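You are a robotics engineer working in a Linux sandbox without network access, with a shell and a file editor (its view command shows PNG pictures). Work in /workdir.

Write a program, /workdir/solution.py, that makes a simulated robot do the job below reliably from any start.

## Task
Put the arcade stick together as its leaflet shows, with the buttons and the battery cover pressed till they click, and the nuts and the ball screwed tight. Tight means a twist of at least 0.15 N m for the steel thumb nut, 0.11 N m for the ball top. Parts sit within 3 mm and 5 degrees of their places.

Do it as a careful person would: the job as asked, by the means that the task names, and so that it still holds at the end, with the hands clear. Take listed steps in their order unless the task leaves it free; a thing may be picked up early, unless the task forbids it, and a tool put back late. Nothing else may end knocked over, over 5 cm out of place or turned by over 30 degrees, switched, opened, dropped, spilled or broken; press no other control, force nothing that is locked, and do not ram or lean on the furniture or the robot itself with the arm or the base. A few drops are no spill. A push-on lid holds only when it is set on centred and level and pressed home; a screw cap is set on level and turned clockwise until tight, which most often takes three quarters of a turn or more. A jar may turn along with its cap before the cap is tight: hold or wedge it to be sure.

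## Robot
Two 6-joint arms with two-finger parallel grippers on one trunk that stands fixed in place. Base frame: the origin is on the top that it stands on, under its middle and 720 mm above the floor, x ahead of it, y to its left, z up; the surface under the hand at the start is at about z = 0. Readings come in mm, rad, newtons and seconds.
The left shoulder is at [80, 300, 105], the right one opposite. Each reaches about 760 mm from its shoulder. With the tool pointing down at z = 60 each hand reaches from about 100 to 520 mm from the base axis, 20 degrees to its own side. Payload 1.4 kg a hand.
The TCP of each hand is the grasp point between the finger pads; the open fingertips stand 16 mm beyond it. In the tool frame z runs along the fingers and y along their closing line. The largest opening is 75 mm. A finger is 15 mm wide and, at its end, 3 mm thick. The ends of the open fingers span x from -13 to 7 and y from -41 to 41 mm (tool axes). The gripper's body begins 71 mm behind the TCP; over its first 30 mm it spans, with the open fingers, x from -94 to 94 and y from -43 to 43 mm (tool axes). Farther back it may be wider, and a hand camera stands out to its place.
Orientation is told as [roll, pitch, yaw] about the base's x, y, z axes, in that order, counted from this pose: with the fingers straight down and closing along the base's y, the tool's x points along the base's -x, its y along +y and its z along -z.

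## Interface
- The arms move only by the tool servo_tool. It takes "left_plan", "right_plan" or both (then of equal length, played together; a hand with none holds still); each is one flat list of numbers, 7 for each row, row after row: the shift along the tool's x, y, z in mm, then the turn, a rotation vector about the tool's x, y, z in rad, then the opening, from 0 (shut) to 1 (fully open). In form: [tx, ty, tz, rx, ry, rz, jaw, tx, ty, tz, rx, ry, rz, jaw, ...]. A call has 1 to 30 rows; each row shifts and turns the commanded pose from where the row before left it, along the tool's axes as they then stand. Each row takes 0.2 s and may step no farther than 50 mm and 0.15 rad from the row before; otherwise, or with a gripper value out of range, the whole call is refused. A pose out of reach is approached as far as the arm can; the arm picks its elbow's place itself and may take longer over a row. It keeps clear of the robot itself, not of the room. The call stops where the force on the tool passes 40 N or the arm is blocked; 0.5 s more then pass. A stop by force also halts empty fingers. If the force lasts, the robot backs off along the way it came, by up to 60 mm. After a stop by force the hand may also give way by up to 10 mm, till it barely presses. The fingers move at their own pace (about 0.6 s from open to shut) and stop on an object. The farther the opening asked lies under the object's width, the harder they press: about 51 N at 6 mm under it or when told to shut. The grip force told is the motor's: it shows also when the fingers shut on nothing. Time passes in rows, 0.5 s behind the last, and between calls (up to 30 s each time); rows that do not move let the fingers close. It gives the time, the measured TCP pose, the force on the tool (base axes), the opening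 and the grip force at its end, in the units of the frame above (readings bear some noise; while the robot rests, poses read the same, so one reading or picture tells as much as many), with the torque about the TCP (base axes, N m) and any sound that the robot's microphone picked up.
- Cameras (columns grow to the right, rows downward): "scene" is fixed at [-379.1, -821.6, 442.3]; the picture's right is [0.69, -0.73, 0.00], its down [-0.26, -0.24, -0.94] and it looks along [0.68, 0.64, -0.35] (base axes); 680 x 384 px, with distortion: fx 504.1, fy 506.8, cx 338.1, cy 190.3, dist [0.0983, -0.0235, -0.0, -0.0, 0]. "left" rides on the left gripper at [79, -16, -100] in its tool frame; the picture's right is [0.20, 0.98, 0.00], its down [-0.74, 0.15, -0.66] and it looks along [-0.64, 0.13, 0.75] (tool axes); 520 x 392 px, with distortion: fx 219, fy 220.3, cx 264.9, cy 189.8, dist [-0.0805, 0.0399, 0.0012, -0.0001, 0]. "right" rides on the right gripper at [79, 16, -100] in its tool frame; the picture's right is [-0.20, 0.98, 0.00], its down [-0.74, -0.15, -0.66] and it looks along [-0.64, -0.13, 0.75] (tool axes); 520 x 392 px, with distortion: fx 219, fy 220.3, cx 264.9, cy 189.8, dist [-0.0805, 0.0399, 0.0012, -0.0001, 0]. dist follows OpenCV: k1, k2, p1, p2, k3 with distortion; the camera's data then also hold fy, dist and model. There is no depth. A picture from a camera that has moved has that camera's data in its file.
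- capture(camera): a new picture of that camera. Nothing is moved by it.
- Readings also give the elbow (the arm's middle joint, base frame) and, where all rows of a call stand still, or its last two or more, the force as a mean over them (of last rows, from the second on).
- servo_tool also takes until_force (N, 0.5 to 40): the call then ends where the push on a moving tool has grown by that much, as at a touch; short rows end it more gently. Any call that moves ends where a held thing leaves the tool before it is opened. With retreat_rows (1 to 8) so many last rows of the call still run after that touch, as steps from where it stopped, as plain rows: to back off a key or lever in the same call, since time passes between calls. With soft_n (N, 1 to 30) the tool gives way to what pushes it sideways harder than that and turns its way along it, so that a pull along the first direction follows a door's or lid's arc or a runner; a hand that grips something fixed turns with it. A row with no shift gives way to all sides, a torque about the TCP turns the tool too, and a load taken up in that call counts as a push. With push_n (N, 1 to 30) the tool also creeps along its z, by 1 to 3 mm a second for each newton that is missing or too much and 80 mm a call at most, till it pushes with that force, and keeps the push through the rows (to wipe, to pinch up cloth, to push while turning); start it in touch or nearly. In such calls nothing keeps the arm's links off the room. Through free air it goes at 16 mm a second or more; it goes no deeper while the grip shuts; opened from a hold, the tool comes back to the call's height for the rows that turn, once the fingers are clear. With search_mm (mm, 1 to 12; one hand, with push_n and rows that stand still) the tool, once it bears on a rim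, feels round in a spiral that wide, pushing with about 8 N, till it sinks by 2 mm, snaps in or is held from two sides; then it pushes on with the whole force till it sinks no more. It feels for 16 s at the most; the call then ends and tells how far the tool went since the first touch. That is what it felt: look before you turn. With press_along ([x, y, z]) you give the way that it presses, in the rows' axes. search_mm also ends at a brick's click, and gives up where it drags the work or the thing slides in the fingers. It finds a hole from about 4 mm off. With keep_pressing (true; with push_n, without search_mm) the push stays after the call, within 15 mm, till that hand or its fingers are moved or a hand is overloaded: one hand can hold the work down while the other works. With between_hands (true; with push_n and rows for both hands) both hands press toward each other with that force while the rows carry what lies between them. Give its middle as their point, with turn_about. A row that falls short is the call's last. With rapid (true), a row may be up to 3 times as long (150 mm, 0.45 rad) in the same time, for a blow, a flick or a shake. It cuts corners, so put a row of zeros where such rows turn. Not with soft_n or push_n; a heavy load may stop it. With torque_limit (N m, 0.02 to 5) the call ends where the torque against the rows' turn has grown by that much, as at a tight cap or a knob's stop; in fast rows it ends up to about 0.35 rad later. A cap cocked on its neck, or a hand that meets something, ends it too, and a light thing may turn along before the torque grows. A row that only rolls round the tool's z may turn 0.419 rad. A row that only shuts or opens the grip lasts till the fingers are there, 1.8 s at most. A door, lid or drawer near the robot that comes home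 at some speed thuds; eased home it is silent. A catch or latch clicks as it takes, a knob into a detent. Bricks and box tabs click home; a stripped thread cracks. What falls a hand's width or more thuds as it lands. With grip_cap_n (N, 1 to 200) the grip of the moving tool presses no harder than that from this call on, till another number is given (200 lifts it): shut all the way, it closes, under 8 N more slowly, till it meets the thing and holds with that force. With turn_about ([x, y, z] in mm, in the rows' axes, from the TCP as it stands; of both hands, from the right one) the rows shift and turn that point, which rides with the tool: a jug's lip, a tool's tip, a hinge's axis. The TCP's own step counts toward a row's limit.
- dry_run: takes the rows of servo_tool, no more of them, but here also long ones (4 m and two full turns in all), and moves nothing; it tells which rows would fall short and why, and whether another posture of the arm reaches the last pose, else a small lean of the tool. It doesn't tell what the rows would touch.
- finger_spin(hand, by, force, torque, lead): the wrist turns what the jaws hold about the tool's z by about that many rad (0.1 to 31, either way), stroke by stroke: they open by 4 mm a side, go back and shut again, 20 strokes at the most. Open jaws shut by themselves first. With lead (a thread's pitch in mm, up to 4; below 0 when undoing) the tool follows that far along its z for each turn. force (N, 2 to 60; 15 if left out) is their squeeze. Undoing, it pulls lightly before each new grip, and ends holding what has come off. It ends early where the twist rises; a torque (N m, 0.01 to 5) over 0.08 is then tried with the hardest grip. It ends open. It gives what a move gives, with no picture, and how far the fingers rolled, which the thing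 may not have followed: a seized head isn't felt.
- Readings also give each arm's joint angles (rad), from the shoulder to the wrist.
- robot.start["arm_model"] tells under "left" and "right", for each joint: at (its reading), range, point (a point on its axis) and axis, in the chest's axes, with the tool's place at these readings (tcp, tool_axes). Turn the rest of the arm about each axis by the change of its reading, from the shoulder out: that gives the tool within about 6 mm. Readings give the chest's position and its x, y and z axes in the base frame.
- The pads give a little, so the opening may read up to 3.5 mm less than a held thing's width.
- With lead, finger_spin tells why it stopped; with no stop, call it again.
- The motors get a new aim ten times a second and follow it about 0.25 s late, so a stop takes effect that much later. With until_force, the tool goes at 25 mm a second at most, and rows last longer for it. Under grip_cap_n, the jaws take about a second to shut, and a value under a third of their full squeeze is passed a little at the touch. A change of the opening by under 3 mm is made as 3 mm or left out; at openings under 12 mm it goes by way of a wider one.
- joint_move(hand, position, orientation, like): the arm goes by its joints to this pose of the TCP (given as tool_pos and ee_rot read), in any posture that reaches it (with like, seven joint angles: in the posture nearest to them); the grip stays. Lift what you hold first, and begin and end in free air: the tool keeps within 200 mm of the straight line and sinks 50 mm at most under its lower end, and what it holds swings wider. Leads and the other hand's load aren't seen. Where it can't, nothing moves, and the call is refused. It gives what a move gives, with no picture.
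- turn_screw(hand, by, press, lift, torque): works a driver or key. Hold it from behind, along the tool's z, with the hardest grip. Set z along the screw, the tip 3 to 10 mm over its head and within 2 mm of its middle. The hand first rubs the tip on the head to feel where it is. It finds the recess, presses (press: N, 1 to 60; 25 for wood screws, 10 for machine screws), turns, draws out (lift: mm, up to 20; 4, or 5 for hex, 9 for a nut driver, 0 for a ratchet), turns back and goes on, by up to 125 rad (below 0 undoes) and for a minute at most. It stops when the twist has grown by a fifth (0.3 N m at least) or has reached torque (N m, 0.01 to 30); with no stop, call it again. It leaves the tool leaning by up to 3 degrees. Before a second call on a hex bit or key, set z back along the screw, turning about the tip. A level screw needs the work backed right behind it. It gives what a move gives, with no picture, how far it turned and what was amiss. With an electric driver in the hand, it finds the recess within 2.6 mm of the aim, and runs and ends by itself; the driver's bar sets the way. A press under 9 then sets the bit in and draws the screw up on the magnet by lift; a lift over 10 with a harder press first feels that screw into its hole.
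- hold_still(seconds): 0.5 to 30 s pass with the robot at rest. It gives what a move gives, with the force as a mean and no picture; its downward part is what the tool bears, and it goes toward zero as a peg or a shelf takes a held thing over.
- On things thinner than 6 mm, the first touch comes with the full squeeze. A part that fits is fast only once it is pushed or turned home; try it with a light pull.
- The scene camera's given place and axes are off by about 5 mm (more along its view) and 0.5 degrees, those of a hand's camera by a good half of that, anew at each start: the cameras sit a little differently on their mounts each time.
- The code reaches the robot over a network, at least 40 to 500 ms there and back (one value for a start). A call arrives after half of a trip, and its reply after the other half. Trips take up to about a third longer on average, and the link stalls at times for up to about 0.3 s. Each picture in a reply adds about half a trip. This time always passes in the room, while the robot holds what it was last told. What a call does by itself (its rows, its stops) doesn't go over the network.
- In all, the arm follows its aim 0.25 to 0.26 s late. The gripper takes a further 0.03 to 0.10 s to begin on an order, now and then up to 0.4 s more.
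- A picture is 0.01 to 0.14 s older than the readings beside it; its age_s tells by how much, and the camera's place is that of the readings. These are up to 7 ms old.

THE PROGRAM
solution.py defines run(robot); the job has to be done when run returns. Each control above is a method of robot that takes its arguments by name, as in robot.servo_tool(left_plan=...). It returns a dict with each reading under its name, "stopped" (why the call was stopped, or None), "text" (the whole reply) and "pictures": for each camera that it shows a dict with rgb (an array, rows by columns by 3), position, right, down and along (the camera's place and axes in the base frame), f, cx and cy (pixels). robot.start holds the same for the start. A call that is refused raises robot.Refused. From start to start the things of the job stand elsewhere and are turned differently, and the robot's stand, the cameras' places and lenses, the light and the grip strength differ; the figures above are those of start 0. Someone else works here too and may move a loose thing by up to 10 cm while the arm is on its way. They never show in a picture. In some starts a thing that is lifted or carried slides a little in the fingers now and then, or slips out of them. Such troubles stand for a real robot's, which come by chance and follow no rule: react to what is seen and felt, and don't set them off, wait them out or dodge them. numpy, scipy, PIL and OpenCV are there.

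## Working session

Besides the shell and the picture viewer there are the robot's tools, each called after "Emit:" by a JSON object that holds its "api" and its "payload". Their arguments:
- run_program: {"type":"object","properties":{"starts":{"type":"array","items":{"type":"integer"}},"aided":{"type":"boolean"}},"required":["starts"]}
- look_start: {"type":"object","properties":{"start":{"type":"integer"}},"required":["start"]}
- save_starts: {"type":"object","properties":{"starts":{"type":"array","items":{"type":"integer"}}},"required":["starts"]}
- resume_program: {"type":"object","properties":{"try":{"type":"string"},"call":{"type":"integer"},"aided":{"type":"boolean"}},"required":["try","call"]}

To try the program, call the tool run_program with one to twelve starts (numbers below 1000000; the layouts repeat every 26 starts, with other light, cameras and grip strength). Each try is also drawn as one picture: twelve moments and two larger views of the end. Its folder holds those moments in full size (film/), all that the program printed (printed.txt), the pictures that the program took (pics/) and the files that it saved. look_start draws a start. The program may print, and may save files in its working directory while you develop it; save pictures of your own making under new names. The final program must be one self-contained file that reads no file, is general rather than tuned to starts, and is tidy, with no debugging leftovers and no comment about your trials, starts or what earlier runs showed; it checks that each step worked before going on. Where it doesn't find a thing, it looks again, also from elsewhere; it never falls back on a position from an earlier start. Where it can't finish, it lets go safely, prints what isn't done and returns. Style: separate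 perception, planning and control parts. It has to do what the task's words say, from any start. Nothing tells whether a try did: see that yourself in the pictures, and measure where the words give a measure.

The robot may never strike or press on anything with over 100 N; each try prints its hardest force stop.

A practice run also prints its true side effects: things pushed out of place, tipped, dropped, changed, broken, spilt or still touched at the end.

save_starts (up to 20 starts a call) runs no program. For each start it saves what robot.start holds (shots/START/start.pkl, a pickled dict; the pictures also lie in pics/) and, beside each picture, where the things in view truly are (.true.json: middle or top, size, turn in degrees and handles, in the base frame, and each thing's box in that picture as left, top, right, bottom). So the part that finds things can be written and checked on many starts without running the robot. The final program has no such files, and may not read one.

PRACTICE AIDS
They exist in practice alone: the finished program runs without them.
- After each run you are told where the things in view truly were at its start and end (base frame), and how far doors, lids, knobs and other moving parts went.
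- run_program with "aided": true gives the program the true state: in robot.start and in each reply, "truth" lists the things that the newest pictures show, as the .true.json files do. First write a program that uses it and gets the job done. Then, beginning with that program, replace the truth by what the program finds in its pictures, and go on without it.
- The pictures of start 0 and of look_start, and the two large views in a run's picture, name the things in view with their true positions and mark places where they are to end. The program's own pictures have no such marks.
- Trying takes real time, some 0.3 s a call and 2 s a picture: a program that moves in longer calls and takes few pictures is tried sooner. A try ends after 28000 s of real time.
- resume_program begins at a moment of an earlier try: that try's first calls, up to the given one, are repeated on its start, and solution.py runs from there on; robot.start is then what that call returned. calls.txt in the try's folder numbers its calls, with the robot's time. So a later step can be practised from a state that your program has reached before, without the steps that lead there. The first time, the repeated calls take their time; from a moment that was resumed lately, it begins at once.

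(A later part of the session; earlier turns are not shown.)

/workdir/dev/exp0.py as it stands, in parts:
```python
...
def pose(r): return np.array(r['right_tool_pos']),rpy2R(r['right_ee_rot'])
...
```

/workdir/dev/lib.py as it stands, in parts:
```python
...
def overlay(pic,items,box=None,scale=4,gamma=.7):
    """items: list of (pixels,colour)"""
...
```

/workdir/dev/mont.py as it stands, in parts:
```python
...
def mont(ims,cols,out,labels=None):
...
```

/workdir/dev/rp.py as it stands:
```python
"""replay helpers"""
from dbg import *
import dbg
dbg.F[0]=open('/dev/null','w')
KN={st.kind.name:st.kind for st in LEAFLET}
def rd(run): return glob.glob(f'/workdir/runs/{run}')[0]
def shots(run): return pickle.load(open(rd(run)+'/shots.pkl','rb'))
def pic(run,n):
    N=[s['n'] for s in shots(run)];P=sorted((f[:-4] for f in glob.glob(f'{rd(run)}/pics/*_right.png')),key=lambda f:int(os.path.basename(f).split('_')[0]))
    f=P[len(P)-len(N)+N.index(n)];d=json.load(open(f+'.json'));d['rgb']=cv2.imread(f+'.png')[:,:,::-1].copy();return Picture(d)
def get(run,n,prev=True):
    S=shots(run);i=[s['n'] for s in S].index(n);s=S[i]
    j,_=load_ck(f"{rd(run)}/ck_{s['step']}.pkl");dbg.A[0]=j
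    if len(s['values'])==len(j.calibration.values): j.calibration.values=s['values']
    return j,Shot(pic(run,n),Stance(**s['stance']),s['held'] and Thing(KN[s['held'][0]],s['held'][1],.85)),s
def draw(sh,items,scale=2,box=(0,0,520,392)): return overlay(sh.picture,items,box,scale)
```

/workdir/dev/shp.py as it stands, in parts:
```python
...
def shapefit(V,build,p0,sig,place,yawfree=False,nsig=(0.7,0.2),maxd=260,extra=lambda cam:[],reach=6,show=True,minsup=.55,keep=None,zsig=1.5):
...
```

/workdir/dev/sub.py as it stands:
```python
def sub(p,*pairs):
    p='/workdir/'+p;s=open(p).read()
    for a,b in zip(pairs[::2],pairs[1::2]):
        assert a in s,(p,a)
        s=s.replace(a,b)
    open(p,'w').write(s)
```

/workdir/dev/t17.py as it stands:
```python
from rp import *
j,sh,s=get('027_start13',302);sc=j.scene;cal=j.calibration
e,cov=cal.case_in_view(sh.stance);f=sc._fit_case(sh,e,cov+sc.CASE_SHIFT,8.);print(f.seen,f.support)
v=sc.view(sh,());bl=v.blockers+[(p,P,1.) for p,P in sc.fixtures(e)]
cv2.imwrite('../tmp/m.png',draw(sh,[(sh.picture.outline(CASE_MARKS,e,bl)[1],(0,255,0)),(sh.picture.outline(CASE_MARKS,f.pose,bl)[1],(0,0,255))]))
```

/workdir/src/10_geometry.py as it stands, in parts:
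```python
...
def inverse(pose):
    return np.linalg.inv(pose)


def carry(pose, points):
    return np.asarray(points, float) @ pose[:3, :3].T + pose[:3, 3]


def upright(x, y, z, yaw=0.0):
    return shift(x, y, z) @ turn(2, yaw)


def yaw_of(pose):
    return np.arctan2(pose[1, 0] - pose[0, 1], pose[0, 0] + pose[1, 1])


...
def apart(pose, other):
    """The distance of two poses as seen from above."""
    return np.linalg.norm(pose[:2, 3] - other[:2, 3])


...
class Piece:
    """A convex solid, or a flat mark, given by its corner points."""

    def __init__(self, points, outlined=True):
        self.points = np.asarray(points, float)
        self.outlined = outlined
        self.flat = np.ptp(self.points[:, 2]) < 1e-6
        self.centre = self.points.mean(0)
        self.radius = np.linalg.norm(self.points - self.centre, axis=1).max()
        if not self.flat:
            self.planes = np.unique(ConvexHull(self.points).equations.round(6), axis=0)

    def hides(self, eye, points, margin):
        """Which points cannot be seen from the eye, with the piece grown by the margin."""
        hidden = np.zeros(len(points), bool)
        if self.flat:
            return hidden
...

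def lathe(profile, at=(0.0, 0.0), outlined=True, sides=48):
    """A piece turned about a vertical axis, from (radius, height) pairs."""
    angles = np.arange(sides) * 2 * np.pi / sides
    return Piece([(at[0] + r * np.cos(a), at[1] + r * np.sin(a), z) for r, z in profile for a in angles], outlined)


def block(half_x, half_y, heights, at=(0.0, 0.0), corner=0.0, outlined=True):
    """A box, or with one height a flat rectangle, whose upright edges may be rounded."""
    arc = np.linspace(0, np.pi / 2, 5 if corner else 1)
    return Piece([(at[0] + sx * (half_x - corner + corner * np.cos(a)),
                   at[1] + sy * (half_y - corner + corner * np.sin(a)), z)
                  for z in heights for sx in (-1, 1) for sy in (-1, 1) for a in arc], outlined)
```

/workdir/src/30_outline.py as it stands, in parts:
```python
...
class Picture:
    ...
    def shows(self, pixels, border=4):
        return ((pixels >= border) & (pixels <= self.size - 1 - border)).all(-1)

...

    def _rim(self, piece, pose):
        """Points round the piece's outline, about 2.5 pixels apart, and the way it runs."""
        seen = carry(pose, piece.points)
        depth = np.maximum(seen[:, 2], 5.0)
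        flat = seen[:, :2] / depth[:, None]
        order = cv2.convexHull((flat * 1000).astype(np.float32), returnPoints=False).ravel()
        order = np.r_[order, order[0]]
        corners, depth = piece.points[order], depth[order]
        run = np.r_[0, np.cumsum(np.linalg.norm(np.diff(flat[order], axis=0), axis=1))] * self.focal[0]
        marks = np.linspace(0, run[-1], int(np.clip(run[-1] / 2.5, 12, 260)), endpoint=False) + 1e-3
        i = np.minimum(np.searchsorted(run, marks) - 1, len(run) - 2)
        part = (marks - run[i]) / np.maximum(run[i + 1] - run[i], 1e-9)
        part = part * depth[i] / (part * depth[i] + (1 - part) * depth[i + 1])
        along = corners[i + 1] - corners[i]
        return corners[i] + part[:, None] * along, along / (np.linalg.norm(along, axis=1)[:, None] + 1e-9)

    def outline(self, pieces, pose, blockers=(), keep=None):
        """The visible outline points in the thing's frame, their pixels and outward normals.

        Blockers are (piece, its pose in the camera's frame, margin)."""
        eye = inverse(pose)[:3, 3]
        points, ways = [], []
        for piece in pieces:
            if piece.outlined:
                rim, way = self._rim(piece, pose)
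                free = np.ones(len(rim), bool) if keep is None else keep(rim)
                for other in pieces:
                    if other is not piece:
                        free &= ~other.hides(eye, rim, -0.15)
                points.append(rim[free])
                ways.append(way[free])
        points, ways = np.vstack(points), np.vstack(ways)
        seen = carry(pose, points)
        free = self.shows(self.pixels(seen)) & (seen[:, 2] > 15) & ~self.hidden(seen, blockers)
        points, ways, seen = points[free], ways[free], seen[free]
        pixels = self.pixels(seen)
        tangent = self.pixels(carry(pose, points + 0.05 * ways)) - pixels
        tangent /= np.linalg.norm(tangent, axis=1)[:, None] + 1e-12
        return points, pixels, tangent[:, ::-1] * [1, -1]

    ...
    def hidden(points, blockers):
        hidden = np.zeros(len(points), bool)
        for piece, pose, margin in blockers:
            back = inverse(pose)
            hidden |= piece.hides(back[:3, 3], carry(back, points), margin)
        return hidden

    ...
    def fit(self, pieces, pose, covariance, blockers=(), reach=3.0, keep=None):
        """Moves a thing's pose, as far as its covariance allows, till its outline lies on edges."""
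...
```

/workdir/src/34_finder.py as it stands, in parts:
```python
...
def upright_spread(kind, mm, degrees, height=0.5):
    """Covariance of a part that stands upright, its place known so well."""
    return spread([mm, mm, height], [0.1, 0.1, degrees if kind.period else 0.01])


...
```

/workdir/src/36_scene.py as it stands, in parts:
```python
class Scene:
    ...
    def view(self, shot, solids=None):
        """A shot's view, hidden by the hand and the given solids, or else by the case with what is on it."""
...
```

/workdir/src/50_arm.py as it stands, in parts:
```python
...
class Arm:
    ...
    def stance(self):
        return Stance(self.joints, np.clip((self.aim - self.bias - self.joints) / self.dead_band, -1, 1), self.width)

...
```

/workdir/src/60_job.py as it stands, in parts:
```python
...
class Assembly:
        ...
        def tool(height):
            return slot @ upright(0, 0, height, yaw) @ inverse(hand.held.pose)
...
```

```bash
cd /workdir; sed -n '/=== 14/,/=== 15/p' runs/027_start0/debug.txt | cut -c1-150 | sed -n '14,60p'; sed -n '/=== 1 /,/=== 2/p' runs/027_start13/debug.txt | cut -c1-150 | sed -n '18,50p';  sed -n '/=== 4 /,/=== 5/p' runs/027_start0/debug.txt | cut -c1-150 | sed -n '1,24p'; sed -n '/=== 6 /,/=== 7/p' runs/027_start13/debug.txt | cut -c1-150 | sed -n '1,16p'
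```

```text
  settled 0.6 -0.3
    #625 t978 n1 tcp [243.6  -5.4  16.7] y60 F [0.8 0.9 3.3] Mz 0.03 w 25.7 g 39.8 {'grip_cap_n': 40.0} 
  shot #626
  grasped [-0.45 -0.45 16.71] axis [0.2 0.1] 0.69
    #627 t979 n3 tcp [242.2  -6.1  26.7] y60 F [-1.1 -0.6  0.3] Mz 0.02 w 25.7 g 39.2  
    #628 t982 n9 tcp [ 221.3 -117.2  149.5] y52 F [ 0.3  0.1 -0.4] Mz 0.03 w 25.7 g 39.6 part [-2.4  1.4 86.8]  
  shot #629
  case [ 0.24  0.07 -0.09 -0.02  0.01 -0.06] places 1
  held same
  mounted joystick unit [-88.7  -8.  -22. ] yaw -0.4 tilt 0.0 0.98
    #630 t984 n4 tcp [ 220.1 -118.2  111.2] y51 F [0.8 1.6 1.2] Mz 0.0 w 25.7 g 39.5 part [-1.5 -0.  48.5]  
  shot #631
  case [-0.2  -0.04 -0.17 -0.03  0.03 -0.12] places 1
  held same
  mounted joystick unit [-88.7  -7.9 -22. ] yaw -0.4 tilt 0.0 1.00
    #632 t985 n1 tcp [ 220.  -119.1  108.3] y51 F [0.  1.2 0.6] Mz 0.0 w 25.7 g 39.5 part [-0.6 -0.3 45.6]  
  settled 0.6 0.7
    #633 t986 n4 tcp [ 219.4 -119.5  102.9] y51 F [ 1.3  1.4 10.4] Mz -0.04 w 25.7 g 39.5 part [-0.5 -0.7 40.2]  
    #634 t988 n7 tcp [ 219.3 -120.1  103. ] y51 F [1.3 2.4 8.3] Mz 0.0 w 25.7 g 39.6 part [ 0.  -0.7 40.3]  
    #635 t990 n7 tcp [ 219.2 -119.3  102.7] y51 F [-1.7 -2.   6.2] Mz 0.0 w 25.7 g 39.6 part [-0.8 -0.7 40. ]  
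    #636 t992 n7 tcp [ 218.7 -119.6  102.9] y51 F [1.4 1.5 8.2] Mz 0.03 w 25.7 g 39.9 part [-0.5 -1.3 40.2]  
    #637 t994 n7 tcp [ 219.7 -119.2  102.6] y51 F [-2.5 -2.   5.9] Mz 0.0 w 25.7 g 39.7 part [-0.8 -0.3 39.9]  
    #638 t996 n7 tcp [ 218.6 -119.7  102.9] y51 F [0.7 1.4 7.9] Mz 0.0 w 25.7 g 40.0 part [-0.5 -1.3 40.2]  
    #639 t998 n7 tcp [ 220.8 -119.8  102.7] y51 F [-2.3 -0.8  6.2] Mz 0.02 w 25.7 g 39.7 part [ 0.   0.5 40. ]  
  feel_in False
    #640 t999 n1 tcp [ 219.3 -120.5  111.9] y51 F [ 1.4 -0.5 -0.2] Mz 0.03 w 25.7 g 39.3 part [ 0.6 -1.1 49.2]  
  shot #641
  case [ 0.27 -0.33  0.23 -0.02 -0.02  0.11] places 1
  held same
  mounted joystick unit [-88.8  -7.9 -22. ] yaw -0.4 tilt 0.0 0.99
    #642 t1000 n1 tcp [ 221.1 -119.1  108.8] y51 F [0.  1.3 0.6] Mz 0.02 w 25.7 g 39.3 part [-0.7  1.  46.1]  
    #643 t1001 n1 tcp [ 219.5 -119.2  108.2] y51 F [0.4 0.6 0.6] Mz 0.01 w 25.7 g 39.3 part [-0.7 -0.7 45.5]  
  settled 0.4 0.3
    #644 t1002 n4 tcp [ 219.1 -118.9   93.2] y51 F [1.6 1.9 1.2] Mz 0.03 w 25.7 g 39.5 part [-1.  -1.1 30.5]  
  feel_in True
    #645 t1004 n4 tcp [ 218.8 -117.9   70.9] y51 F [-0.4 -0.2  0.3] Mz 0.01 w 25.7 g 39.9 part [-2.1 -1.1  8.2]  
    #646 t1005 n2 tcp [ 219.2 -117.7   70.3] y51 F [ 0.4 -0.3  4.1] Mz -0.04 w 25.7 g 39.7 part [-2.2 -0.7  7.6]  
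    #647 t1005 n1 tcp [ 219.3 -117.7   70.6] y51 F [1.9 1.5 1.9] Mz 0.02 w 25.7 g 38.9  
    #648 t1006 n1 tcp [ 218.9 -117.4   70.6] y51 F [1.1 0.1 0.4] Mz 0.01 w 35.8 g 0.0  
    #649 t1008 n3 tcp [ 219.1 -117.4   89.6] y51 F [-0.2 -0.9 -1.5] Mz 0.0 w 35.8 g 0.1  
=== 15 ball top t 1007.5
    #71 t106 n3 tcp [ 186.1 -278.1   31.2] y63 F [ 1.1 -1.1 -1.3] Mz 0.03 w 38.0 g 35.8  
    #72 t109 n12 tcp [ 397.9 -141.8  149.9] y89 F [-1.1 -1.6 -0.2] Mz -0.04 w 38.0 g 35.0 part [ 0.2  0.4 88.1]  
  shot #73
  case [-0.31 -0.29  0.05 -0.02 -0.02  0.02] places 1
  held same
    #74 t111 n5 tcp [ 398.8 -142.1   84.3] y89 F [0.  0.2 1.9] Mz -0.03 w 38.0 g 35.4 part [ 1.1  0.5 22.6]  
  shot #75
  case [ 0.27  0.56 -0.01 -0.02 -0.01 -0.05] places 1
  held same
    #76 t112 n2 tcp [ 397.7 -141.    74.2] y90 F [-0.4 -0.2  1. ] Mz -0.02 w 38.0 g 35.9 part [-0.  -0.9 12.5]  
    #77 t113 n1 tcp [ 398.2 -141.5   74.5] y89 F [-1.9 -0.8 -0.7] Mz 0.0 w 38.0 g 35.6 part [ 0.5 -0.4 12.7]  
    #78 t114 n1 tcp [ 398.4 -141.3   74.2] y89 F [-2.9 -1.7 -1. ] Mz -0.04 w 38.0 g 34.9 part [ 0.3 -0.2 12.4]  
    #79 t115 n1 tcp [ 398.5 -141.2   74.6] y89 F [-1.3  0.1 -0.1] Mz 0.0 w 38.0 g 35.5 part [ 0.2 -0.1 12.8]  
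  settled 0.7 -0.2
    #80 t116 n3 tcp [ 398.9 -140.9   70.4] y89 F [2.4 1.4 8.2] Mz -0.04 w 38.0 g 35.2 part [-0.2  0.3  8.6]  
    #81 t118 n7 tcp [ 398.5 -141.    70.3] y89 F [1.4 1.  5.2] Mz -0.01 w 38.0 g 35.2 part [-0.2  0.1  8.5]  
    #82 t120 n7 tcp [ 399.  -141.1   70.5] y89 F [-1.6 -1.2  2.3] Mz 0.02 w 38.0 g 36.0 part [0.1 0.5 8.8]  
    #83 t122 n7 tcp [ 398.7 -141.5   70.8] y89 F [2.9 2.3 5.2] Mz -0.01 w 38.0 g 35.7 part [0.3 0.3 9. ]  
    #84 t124 n7 tcp [ 398.9 -141.1   70.4] y90 F [-3.1 -2.2  2.1] Mz 0.01 w 38.0 g 35.5 part [0.1 0.4 8.7]  
    #85 t126 n7 tcp [ 398.6 -141.8   70.7] y89 F [2.8 2.  4.7] Mz 0.0 w 38.0 g 35.2 part [0.7 0.3 8.9]  
    #86 t128 n7 tcp [ 398.5 -140.4   70.2] y90 F [-3.  -1.8  2.5] Mz 0.03 w 38.0 g 35.0 part [-0.6 -0.1  8.5]  
  feel_in False
    #87 t129 n1 tcp [ 398.7 -140.9   78.4] y89 F [-1.5 -0.5 -1.8] Mz 0.02 w 38.0 g 35.1 part [-0.1  0.  16.6]  
  shot #88
  case [-0.1  -0.32  0.26 -0.05 -0.01 -0.02] places 1
  held same
    #89 t130 n1 tcp [ 398.5 -140.3   74.5] y89 F [2.2 1.4 0. ] Mz 0.04 w 38.0 g 35.3 part [-0.7 -0.1 12.8]  
  settled 0.6 -0.4
    #90 t131 n3 tcp [ 398.7 -142.1   62.6] y89 F [1.3 1.5 4.7] Mz 0.01 w 38.0 g 35.2 part [1.2 0.2 0.9]  
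  feel_in True
    #91 t132 n1 tcp [ 398.5 -141.8   62.8] y89 F [0.7 0.8 2.6] Mz 0.02 w 38.0 g 35.0 part [0.8 0.1 1. ]  
    #92 t133 n5 tcp [ 398.1 -141.3   62.1] y90 F [1.7 0.7 9.4] Mz 0.02 w 38.0 g 36.1 part [ 0.3 -0.5  0.3]  
    #93 t135 n6 tcp [ 398.  -141.5   61.1] y89 F [ 1.   0.3 15.5] Mz 0.02 w 38.0 g 35.3 part [ 0.5 -0.6 -0.7]  
=== 4 green button t 201.1
CHECKPOINT ck_4 call 145
  grasp at [ 350. -406.] roll 5 lean 0 clear 16 strain 0.0
    #146 t203 n7 tcp [ 352.  -406.   148.6] y-15 F [-0.1  0.7  0. ] Mz -0.03 w 48.1 g 0.0  
  shot #147
  stock 12 / 12 green button d [ 1.5 -1. ];
  grasp at [ 352. -407.] roll 5 lean 0 clear 16 strain 0.0
    #148 t206 n6 tcp [ 350.9 -406.2   51.7] y-15 F [-0.2 -0.6  1.1] Mz -0.03 w 48.1 g 0.1  
  shot #149
  stock 12 / 12 green button d [0. 0.];
    #150 t208 n1 tcp [ 351.1 -405.5   44.2] y-15 F [ 0.4 -0.1  1.1] Mz 0.02 w 37.1 g 0.1  
  settled 1.6 -0.6
    #151 t209 n2 tcp [ 352.  -406.1   33.2] y-15 F [0.6 0.2 0.5] Mz 0.0 w 37.1 g 0.0  
  settled 0.8 -0.5
    #152 t210 n1 tcp [ 352.  -407.1   33.2] y-15 F [ 1.6 -0.1  3.6] Mz -0.03 w 28.9 g 40.1 {'grip_cap_n': 40.0} 
    #153 t211 n1 tcp [ 351.9 -407.2   33.2] y-15 F [ 0.1 -1.2  1.3] Mz -0.02 w 41.9 g 0.0  
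    #154 t212 n3 tcp [ 351.8 -406.4   47.7] y-15 F [ 0.9 -0.6 -2. ] Mz 0.01 w 41.9 g 0.0  
  grasp at [ 352. -407.] roll 5 lean 0 clear 16 strain 0.0
    #155 t214 n6 tcp [ 351.5 -406.2  148.5] y-15 F [-0.6  0.9 -2.5] Mz -0.04 w 47.8 g 0.0  
  shot #156
  stock 12 / 12 green button d [-1.1 -1.4];
  grasp at [ 351. -408.] roll 5 lean 0 clear 14 strain 0.0
    #157 t216 n6 tcp [ 352.6 -408.1   55.3] y-15 F [0.  0.3 1. ] Mz 0.01 w 47.8 g 0.2  
  shot #158
=== 6 red button t 246.7
CHECKPOINT ck_6 call 188
  grasp at [ 335. -341.] roll -7 lean 0 clear 20 strain 0.0
    #189 t251 n15 tcp [ 336.  -340.2  148.7] y-14 F [ 0.1 -0.5  0.5] Mz 0.02 w 48.3 g 0.0  
  shot #190
  stock 10 / 10 red button d [ 0.3 -0.3];
  grasp at [ 335. -341.] roll -6 lean 0 clear 20 strain 0.0
    #191 t253 n6 tcp [ 333.2 -341.4   52.2] y-15 F [0.7 0.4 1.2] Mz 0.01 w 48.3 g 0.2  
  shot #192
  stock 9 / 10 LOST red button;
    #193 t256 n13 tcp [ 350.4 -377.   153.9] y-69 F [-1.5  0.9 -0.7] Mz 0.01 w 0.0 g 5.6  
  shot #194
  case None places 1
  stock 10 / 10 NEW red button [ 335. -342.] 0.89;
  grasp at [ 335. -342.] roll -6 lean 0 clear 20 strain 0.0
    #195 t259 n10 tcp [ 335.1 -341.3  149.3] y-15 F [-0.3 -0.7 -0.2] Mz -0.01 w 47.8 g 0.1  
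```

```bash
cd /workdir/dev; python - <<'E'
from sub import sub
s=open('/workdir/src/30_outline.py').read()
a=s.index('    def _rim(');b=s.index('    def outline(')
s=s[:a]+'''    def _rim(self, piece, pose):
        """Points on the piece's outline that are in the picture, about 2.5 pixels apart, and the way it runs."""
        seen = carry(pose, piece.points)
        flat = piece.points[:, :2] if piece.flat else 100 * seen[:, :2] / np.maximum(seen[:, 2:], 5.0)
        corners = piece.points[cv2.convexHull(flat.astype(np.float32), returnPoints=False).ravel()]
        sides = np.roll(corners, -1, 0) - corners
        lengths = np.linalg.norm(sides, axis=1) + 1e-9
        ends = np.cumsum(lengths)
        marks = np.arange(0.1, ends[-1], 0.25 + ends[-1] / 2500)
        i = np.searchsorted(ends, marks)
        ways = sides[i] / lengths[i, None]
        points = corners[i] + (marks - ends[i] + lengths[i])[:, None] * ways
        seen = carry(pose, points)
        pixels = self.pixels(seen)
        shown = self.shows(pixels) & (seen[:, 2] > 15)
        run = np.cumsum(shown * np.minimum(np.linalg.norm(pixels - np.roll(pixels, 1, 0), axis=1), 2.5))
        chosen = np.diff(run // np.clip(2.5, run[-1] / 260, run[-1] / 12 + 1e-3), prepend=0) > 0
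        return points[chosen], ways[chosen]

'''+s[b:]
open('/workdir/src/30_outline.py','w').write(s)
sub('src/30_outline.py','''        free = self.shows(self.pixels(seen)) & (seen[:, 2] > 15) & ~self.hidden(seen, blockers)
''','''        free = ~self.hidden(seen, blockers)
''')
E
OMP_NUM_THREADS=1 python t17.py; cat > t18.py <<'E'
from rp import *
ims=[]
for run,ns in (('027_start13',None),('027_start0',None)):
    S=shots(run)
    for st in (2,4,5,6,7,9):
        ss=[s for s in S if s['step']==st];k=[i for i,s in enumerate(ss) if s['held']][0]
        for s in ss[k-2:k]:
            if run=='027_start0' and s is ss[k-2]: continue
            j,sh,_=get(run,s['n']);kind=LEAFLET[st].kind;tool=j.calibration.tool(sh.stance.joints,sh.stance.drive)
            t=min((t for t in j.scene.loose if t.kind is kind),key=lambda t:apart(t.pose,tool));v=j.scene.view(sh)
            f=v.fit(kind.pieces,t.pose,upright_spread(kind,2,2,.2),5.)
            ims.append(overlay(sh.picture,[(sh.picture.outline(kind.pieces,v.back@f.pose,v.blockers)[1],(0,255,255))],scale=3.3));print(round(f.support,2),end=' ')
mont(ims,6,'../tmp/m.png')
E
OMP_NUM_THREADS=1 python t18.py
```

```text
133 0.9323308270676691
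0.85 0.75 0.64 0.46 0.69 0.62 0.5 0.56 0.54 0.46 0.58 0.56 0.77 0.6 0.74 0.68 0.63 0.74 
```

View /workdir/tmp/m.png

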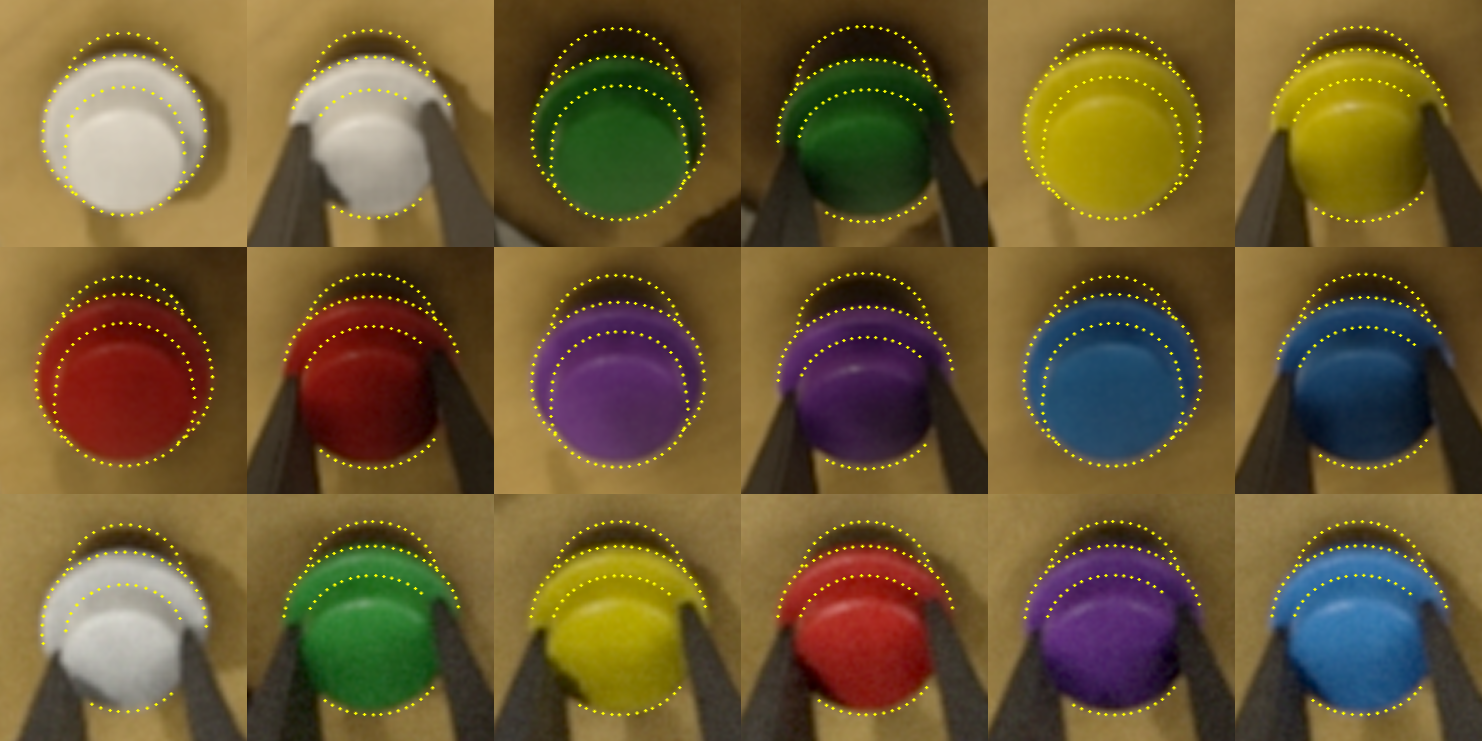

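```bash
cd /workdir/dev; python - <<'E'
from sub import sub
sub('src/10_geometry.py','''    """A convex solid, or a flat mark, given by its corner points."""

    def __init__(self, points, outlined=True):
        self.points = np.asarray(points, float)
        self.outlined = outlined
''','''    """A convex solid, or a flat mark, given by its corner points.

    Its outline may not show at all, or may blend into the other pieces of the same thing."""

    def __init__(self, points, outlined=True, blends=False):
        self.points = np.asarray(points, float)
        self.outlined, self.blends = outlined, blends
''','''def lathe(profile, at=(0.0, 0.0), outlined=True, sides=48):''','def lathe(profile, at=(0.0, 0.0), sides=48, **looks):','for a in angles], outlined)','for a in angles], **looks)','corner=0.0, outlined=True):','corner=0.0, **looks):','for a in arc], outlined)','for a in arc], **looks)')
sub('src/30_outline.py','''                for other in pieces:
                    if other is not piece:
                        free &= ~other.hides(eye, rim, -0.15)
''','''                for other in pieces:
                    if other is not piece:
                        free &= ~other.hides(eye, 2 * rim - eye if piece.blends else rim, -0.15)
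''')
E
cat > t19.py <<'E'
from rp import *
from shp import shapefit
def views(kinds,runs=('027_start13','027_start0')):
    V=[]
    for run in runs:
        for s in shots(run)[18:]:
            kind=LEAFLET[s['step']].kind
            if kind not in kinds or s['held']: continue
            j,sh,_=get(run,s['n']);tool=j.calibration.tool(sh.stance.joints,sh.stance.drive)
            t=min((t for t in j.scene.loose if t.kind is kind),key=lambda t:apart(t.pose,tool));v=j.scene.view(sh)
            if apart(t.pose,tool)>30: continue
            f=v.fit(kind.pieces,t.pose,upright_spread(kind,2,2,.2),5.);P=upright(*f.pose[:2,3],0,yaw_of(f.pose))
            V.append(dict(pic=sh.picture,cam=inverse(P)@v.camera,block=v.blockers,tag=s['n']))
    return V
if __name__=='__main__':
    def bb(p): return [lathe([(p[0],p[1]),(p[0],p[2])]),lathe([(p[3],19),(p[3],p[4]-1),(p[3]-1,p[4])],blends=True)]
    I=[]
    for kinds,build,p0,sig in (([BUTTONS[c] for c in RINGS],bb,[17,16,19.5,13,28.5],[.5,.3,1,.2,1]),([BUTTONS['white']],bb,[14,16,19.5,10,28.5],[.5,.3,1,.2,1]),
       ([WASHER],lambda p:[lathe([(p[0],0),(p[0],p[1])]),lathe([(p[2],3),(p[2],p[3])],blends=True),lathe([(p[4],p[3])])],[21,3.2,13.5,11,9.6],[.5,.5,.3,.3,.5]),
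       ([SLEEVE],lambda p:[lathe([(p[0],0),(p[0],p[1])]),lathe([(p[2],p[1])])],[8.7,33,4.9],[.5,.5,.5]),
       ([COVER],lambda p:[block(p[0],p[1],(0,p[2]),corner=p[3])],[30.6,18.8,14,3],[.5,.5,.5,1]),
       ([BATTERY],lambda p:[block(p[0],p[1],(0,p[2]))],[27,15,32.5],[.5,.5,.5])):
        print(kinds[0].name);p,ims=shapefit(views(kinds,('027_start13','027_start0')),build,p0,sig,[0,0,0,0],minsup=.4,zsig=.3);I+=ims[:3]
    mont([cv2.resize(i,(250,250)) for i in I],6,'../tmp/m.png')
E
OMP_NUM_THREADS=1 python t19.py | sed 's/np.float64//g' | cut -c1-250
```

```text
green button
views [(142, (0.9)), (144, (0.93)), (151, (0.62)), (167, (0.86)), (169, (0.93)), (173, (0.88)), (192, (0.75)), (198, (0.79)), (202, (0.66)), (221, (0.98)), (223, (0.98)), (228, (0.78)), (245, (0.88)), (252, (0.7)), (269, (1.0)), (271, (0.82)), (275, 
p [16.89 16.14 18.51 12.8  27.66] 
sd [0.05 0.25 0.29 0.11 0.28] place [-0.05  0.06 -0.02] 6.855221192468355e-06 med 0.14
white button
views [(101, (1.0)), (105, (1.0)), (121, (1.0)), (123, (1.0)), (127, (1.0)), (93, (0.98)), (100, (0.95)), (121, (1.0)), (129, (0.97))]
p [14.03 16.1  18.97  9.94 28.04] 
sd [0.07 0.26 0.39 0.17 0.35] place [-0.02  0.05  0.01] -3.2217530833385074e-06 med 0.11
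dust washer
views [(622, (0.95)), (626, (0.8))]
p [20.65  3.26 13.5  10.67  9.57] 
sd [0.13 0.29 0.3  0.21 0.11] place [-0.28 -0.17 -0.04] 1.5943955753449009e-06 med 0.14
shaft sleeve
views [(596, (0.89)), (604, (0.73))]
p [ 8.72 32.44  5.11] 
sd [0.09 0.3  0.1 ] place [ 0.18  0.12 -0.04] -9.122948418744721e-07 med 0.26
battery cover
views [(64, (1.0)), (66, (0.96)), (70, (0.76)), (66, (0.88)), (71, (0.92))]
p [30.73 19.09 13.66  2.72] 
sd [0.15 0.06 0.36 0.26] place [ 0.03 -0.    0.07] 0.00022770823862312652 med 0.15
battery pack
views [(41, (0.99)), (45, (0.98)), (41, (0.95)), (45, (0.95))]
p [26.95 15.01 31.84] 
sd [0.16 0.06 0.31] place [-0.13  0.07 -0.04] 4.380728753710201e-06 med 0.16
```

View /workdir/tmp/m.png

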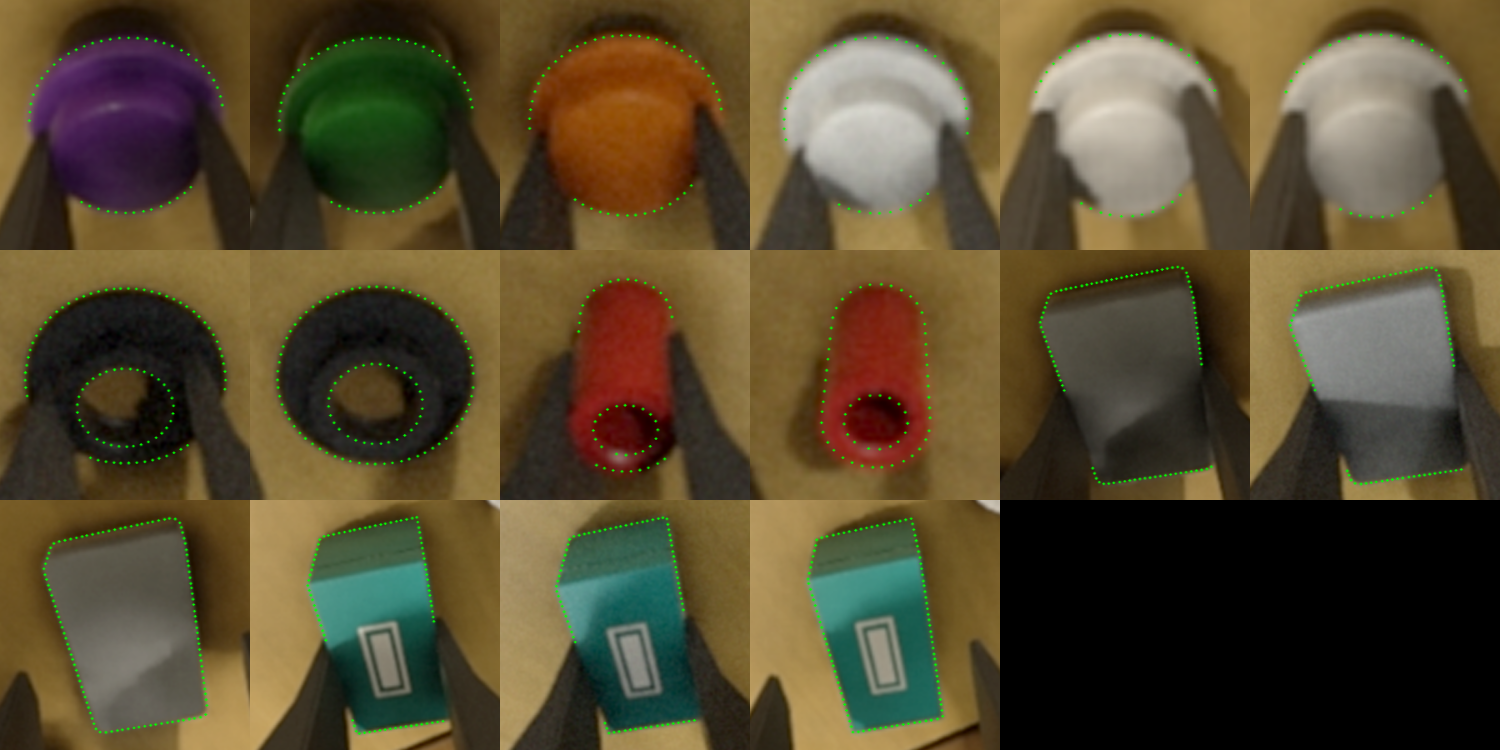

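```bash
cd /workdir; ls; wc -l src/*.py dev/*.py
```

```text
dev
pics
runs
shots
solution.py
src
start0
tmp
    23 src/00_head.py
   183 src/10_geometry.py
   121 src/20_kit.py
   169 src/30_outline.py
   162 src/32_calibration.py
   139 src/34_finder.py
   163 src/36_scene.py
   133 src/40_planner.py
    82 src/50_arm.py
   104 src/55_hand.py
   162 src/60_job.py
   101 dev/ba0.py
    22 dev/ba1.py
    33 dev/ba2.py
    44 dev/cal1.py
    24 dev/cam0.py
    98 dev/dbg.py
    26 dev/exp0.py
    16 dev/fing.py
    18 dev/geo1.py
    39 dev/guard.py
   151 dev/hx.py
    21 dev/id1.py
    41 dev/kin.py
    14 dev/kin0.py
    21 dev/lib.py
    13 dev/mont.py
    15 dev/noise.py
    16 dev/rp.py
    58 dev/shp.py
    28 dev/sm.py
     6 dev/sub.py
    20 dev/sv.py
     9 dev/t1.py
    20 dev/t10.py
    28 dev/t11.py
     8 dev/t12.py
    16 dev/t13.py
    14 dev/t14.py
    10 dev/t15.py
    10 dev/t16.py
     5 dev/t17.py
    13 dev/t18.py
    24 dev/t19.py
    25 dev/t2.py
    16 dev/t3.py
    24 dev/t4.py
    18 dev/t5.py
    46 dev/t6.py
    18 dev/t7.py
     4 dev/t8.py
    21 dev/t9.py
     6 dev/v1.py
  2601 total
```

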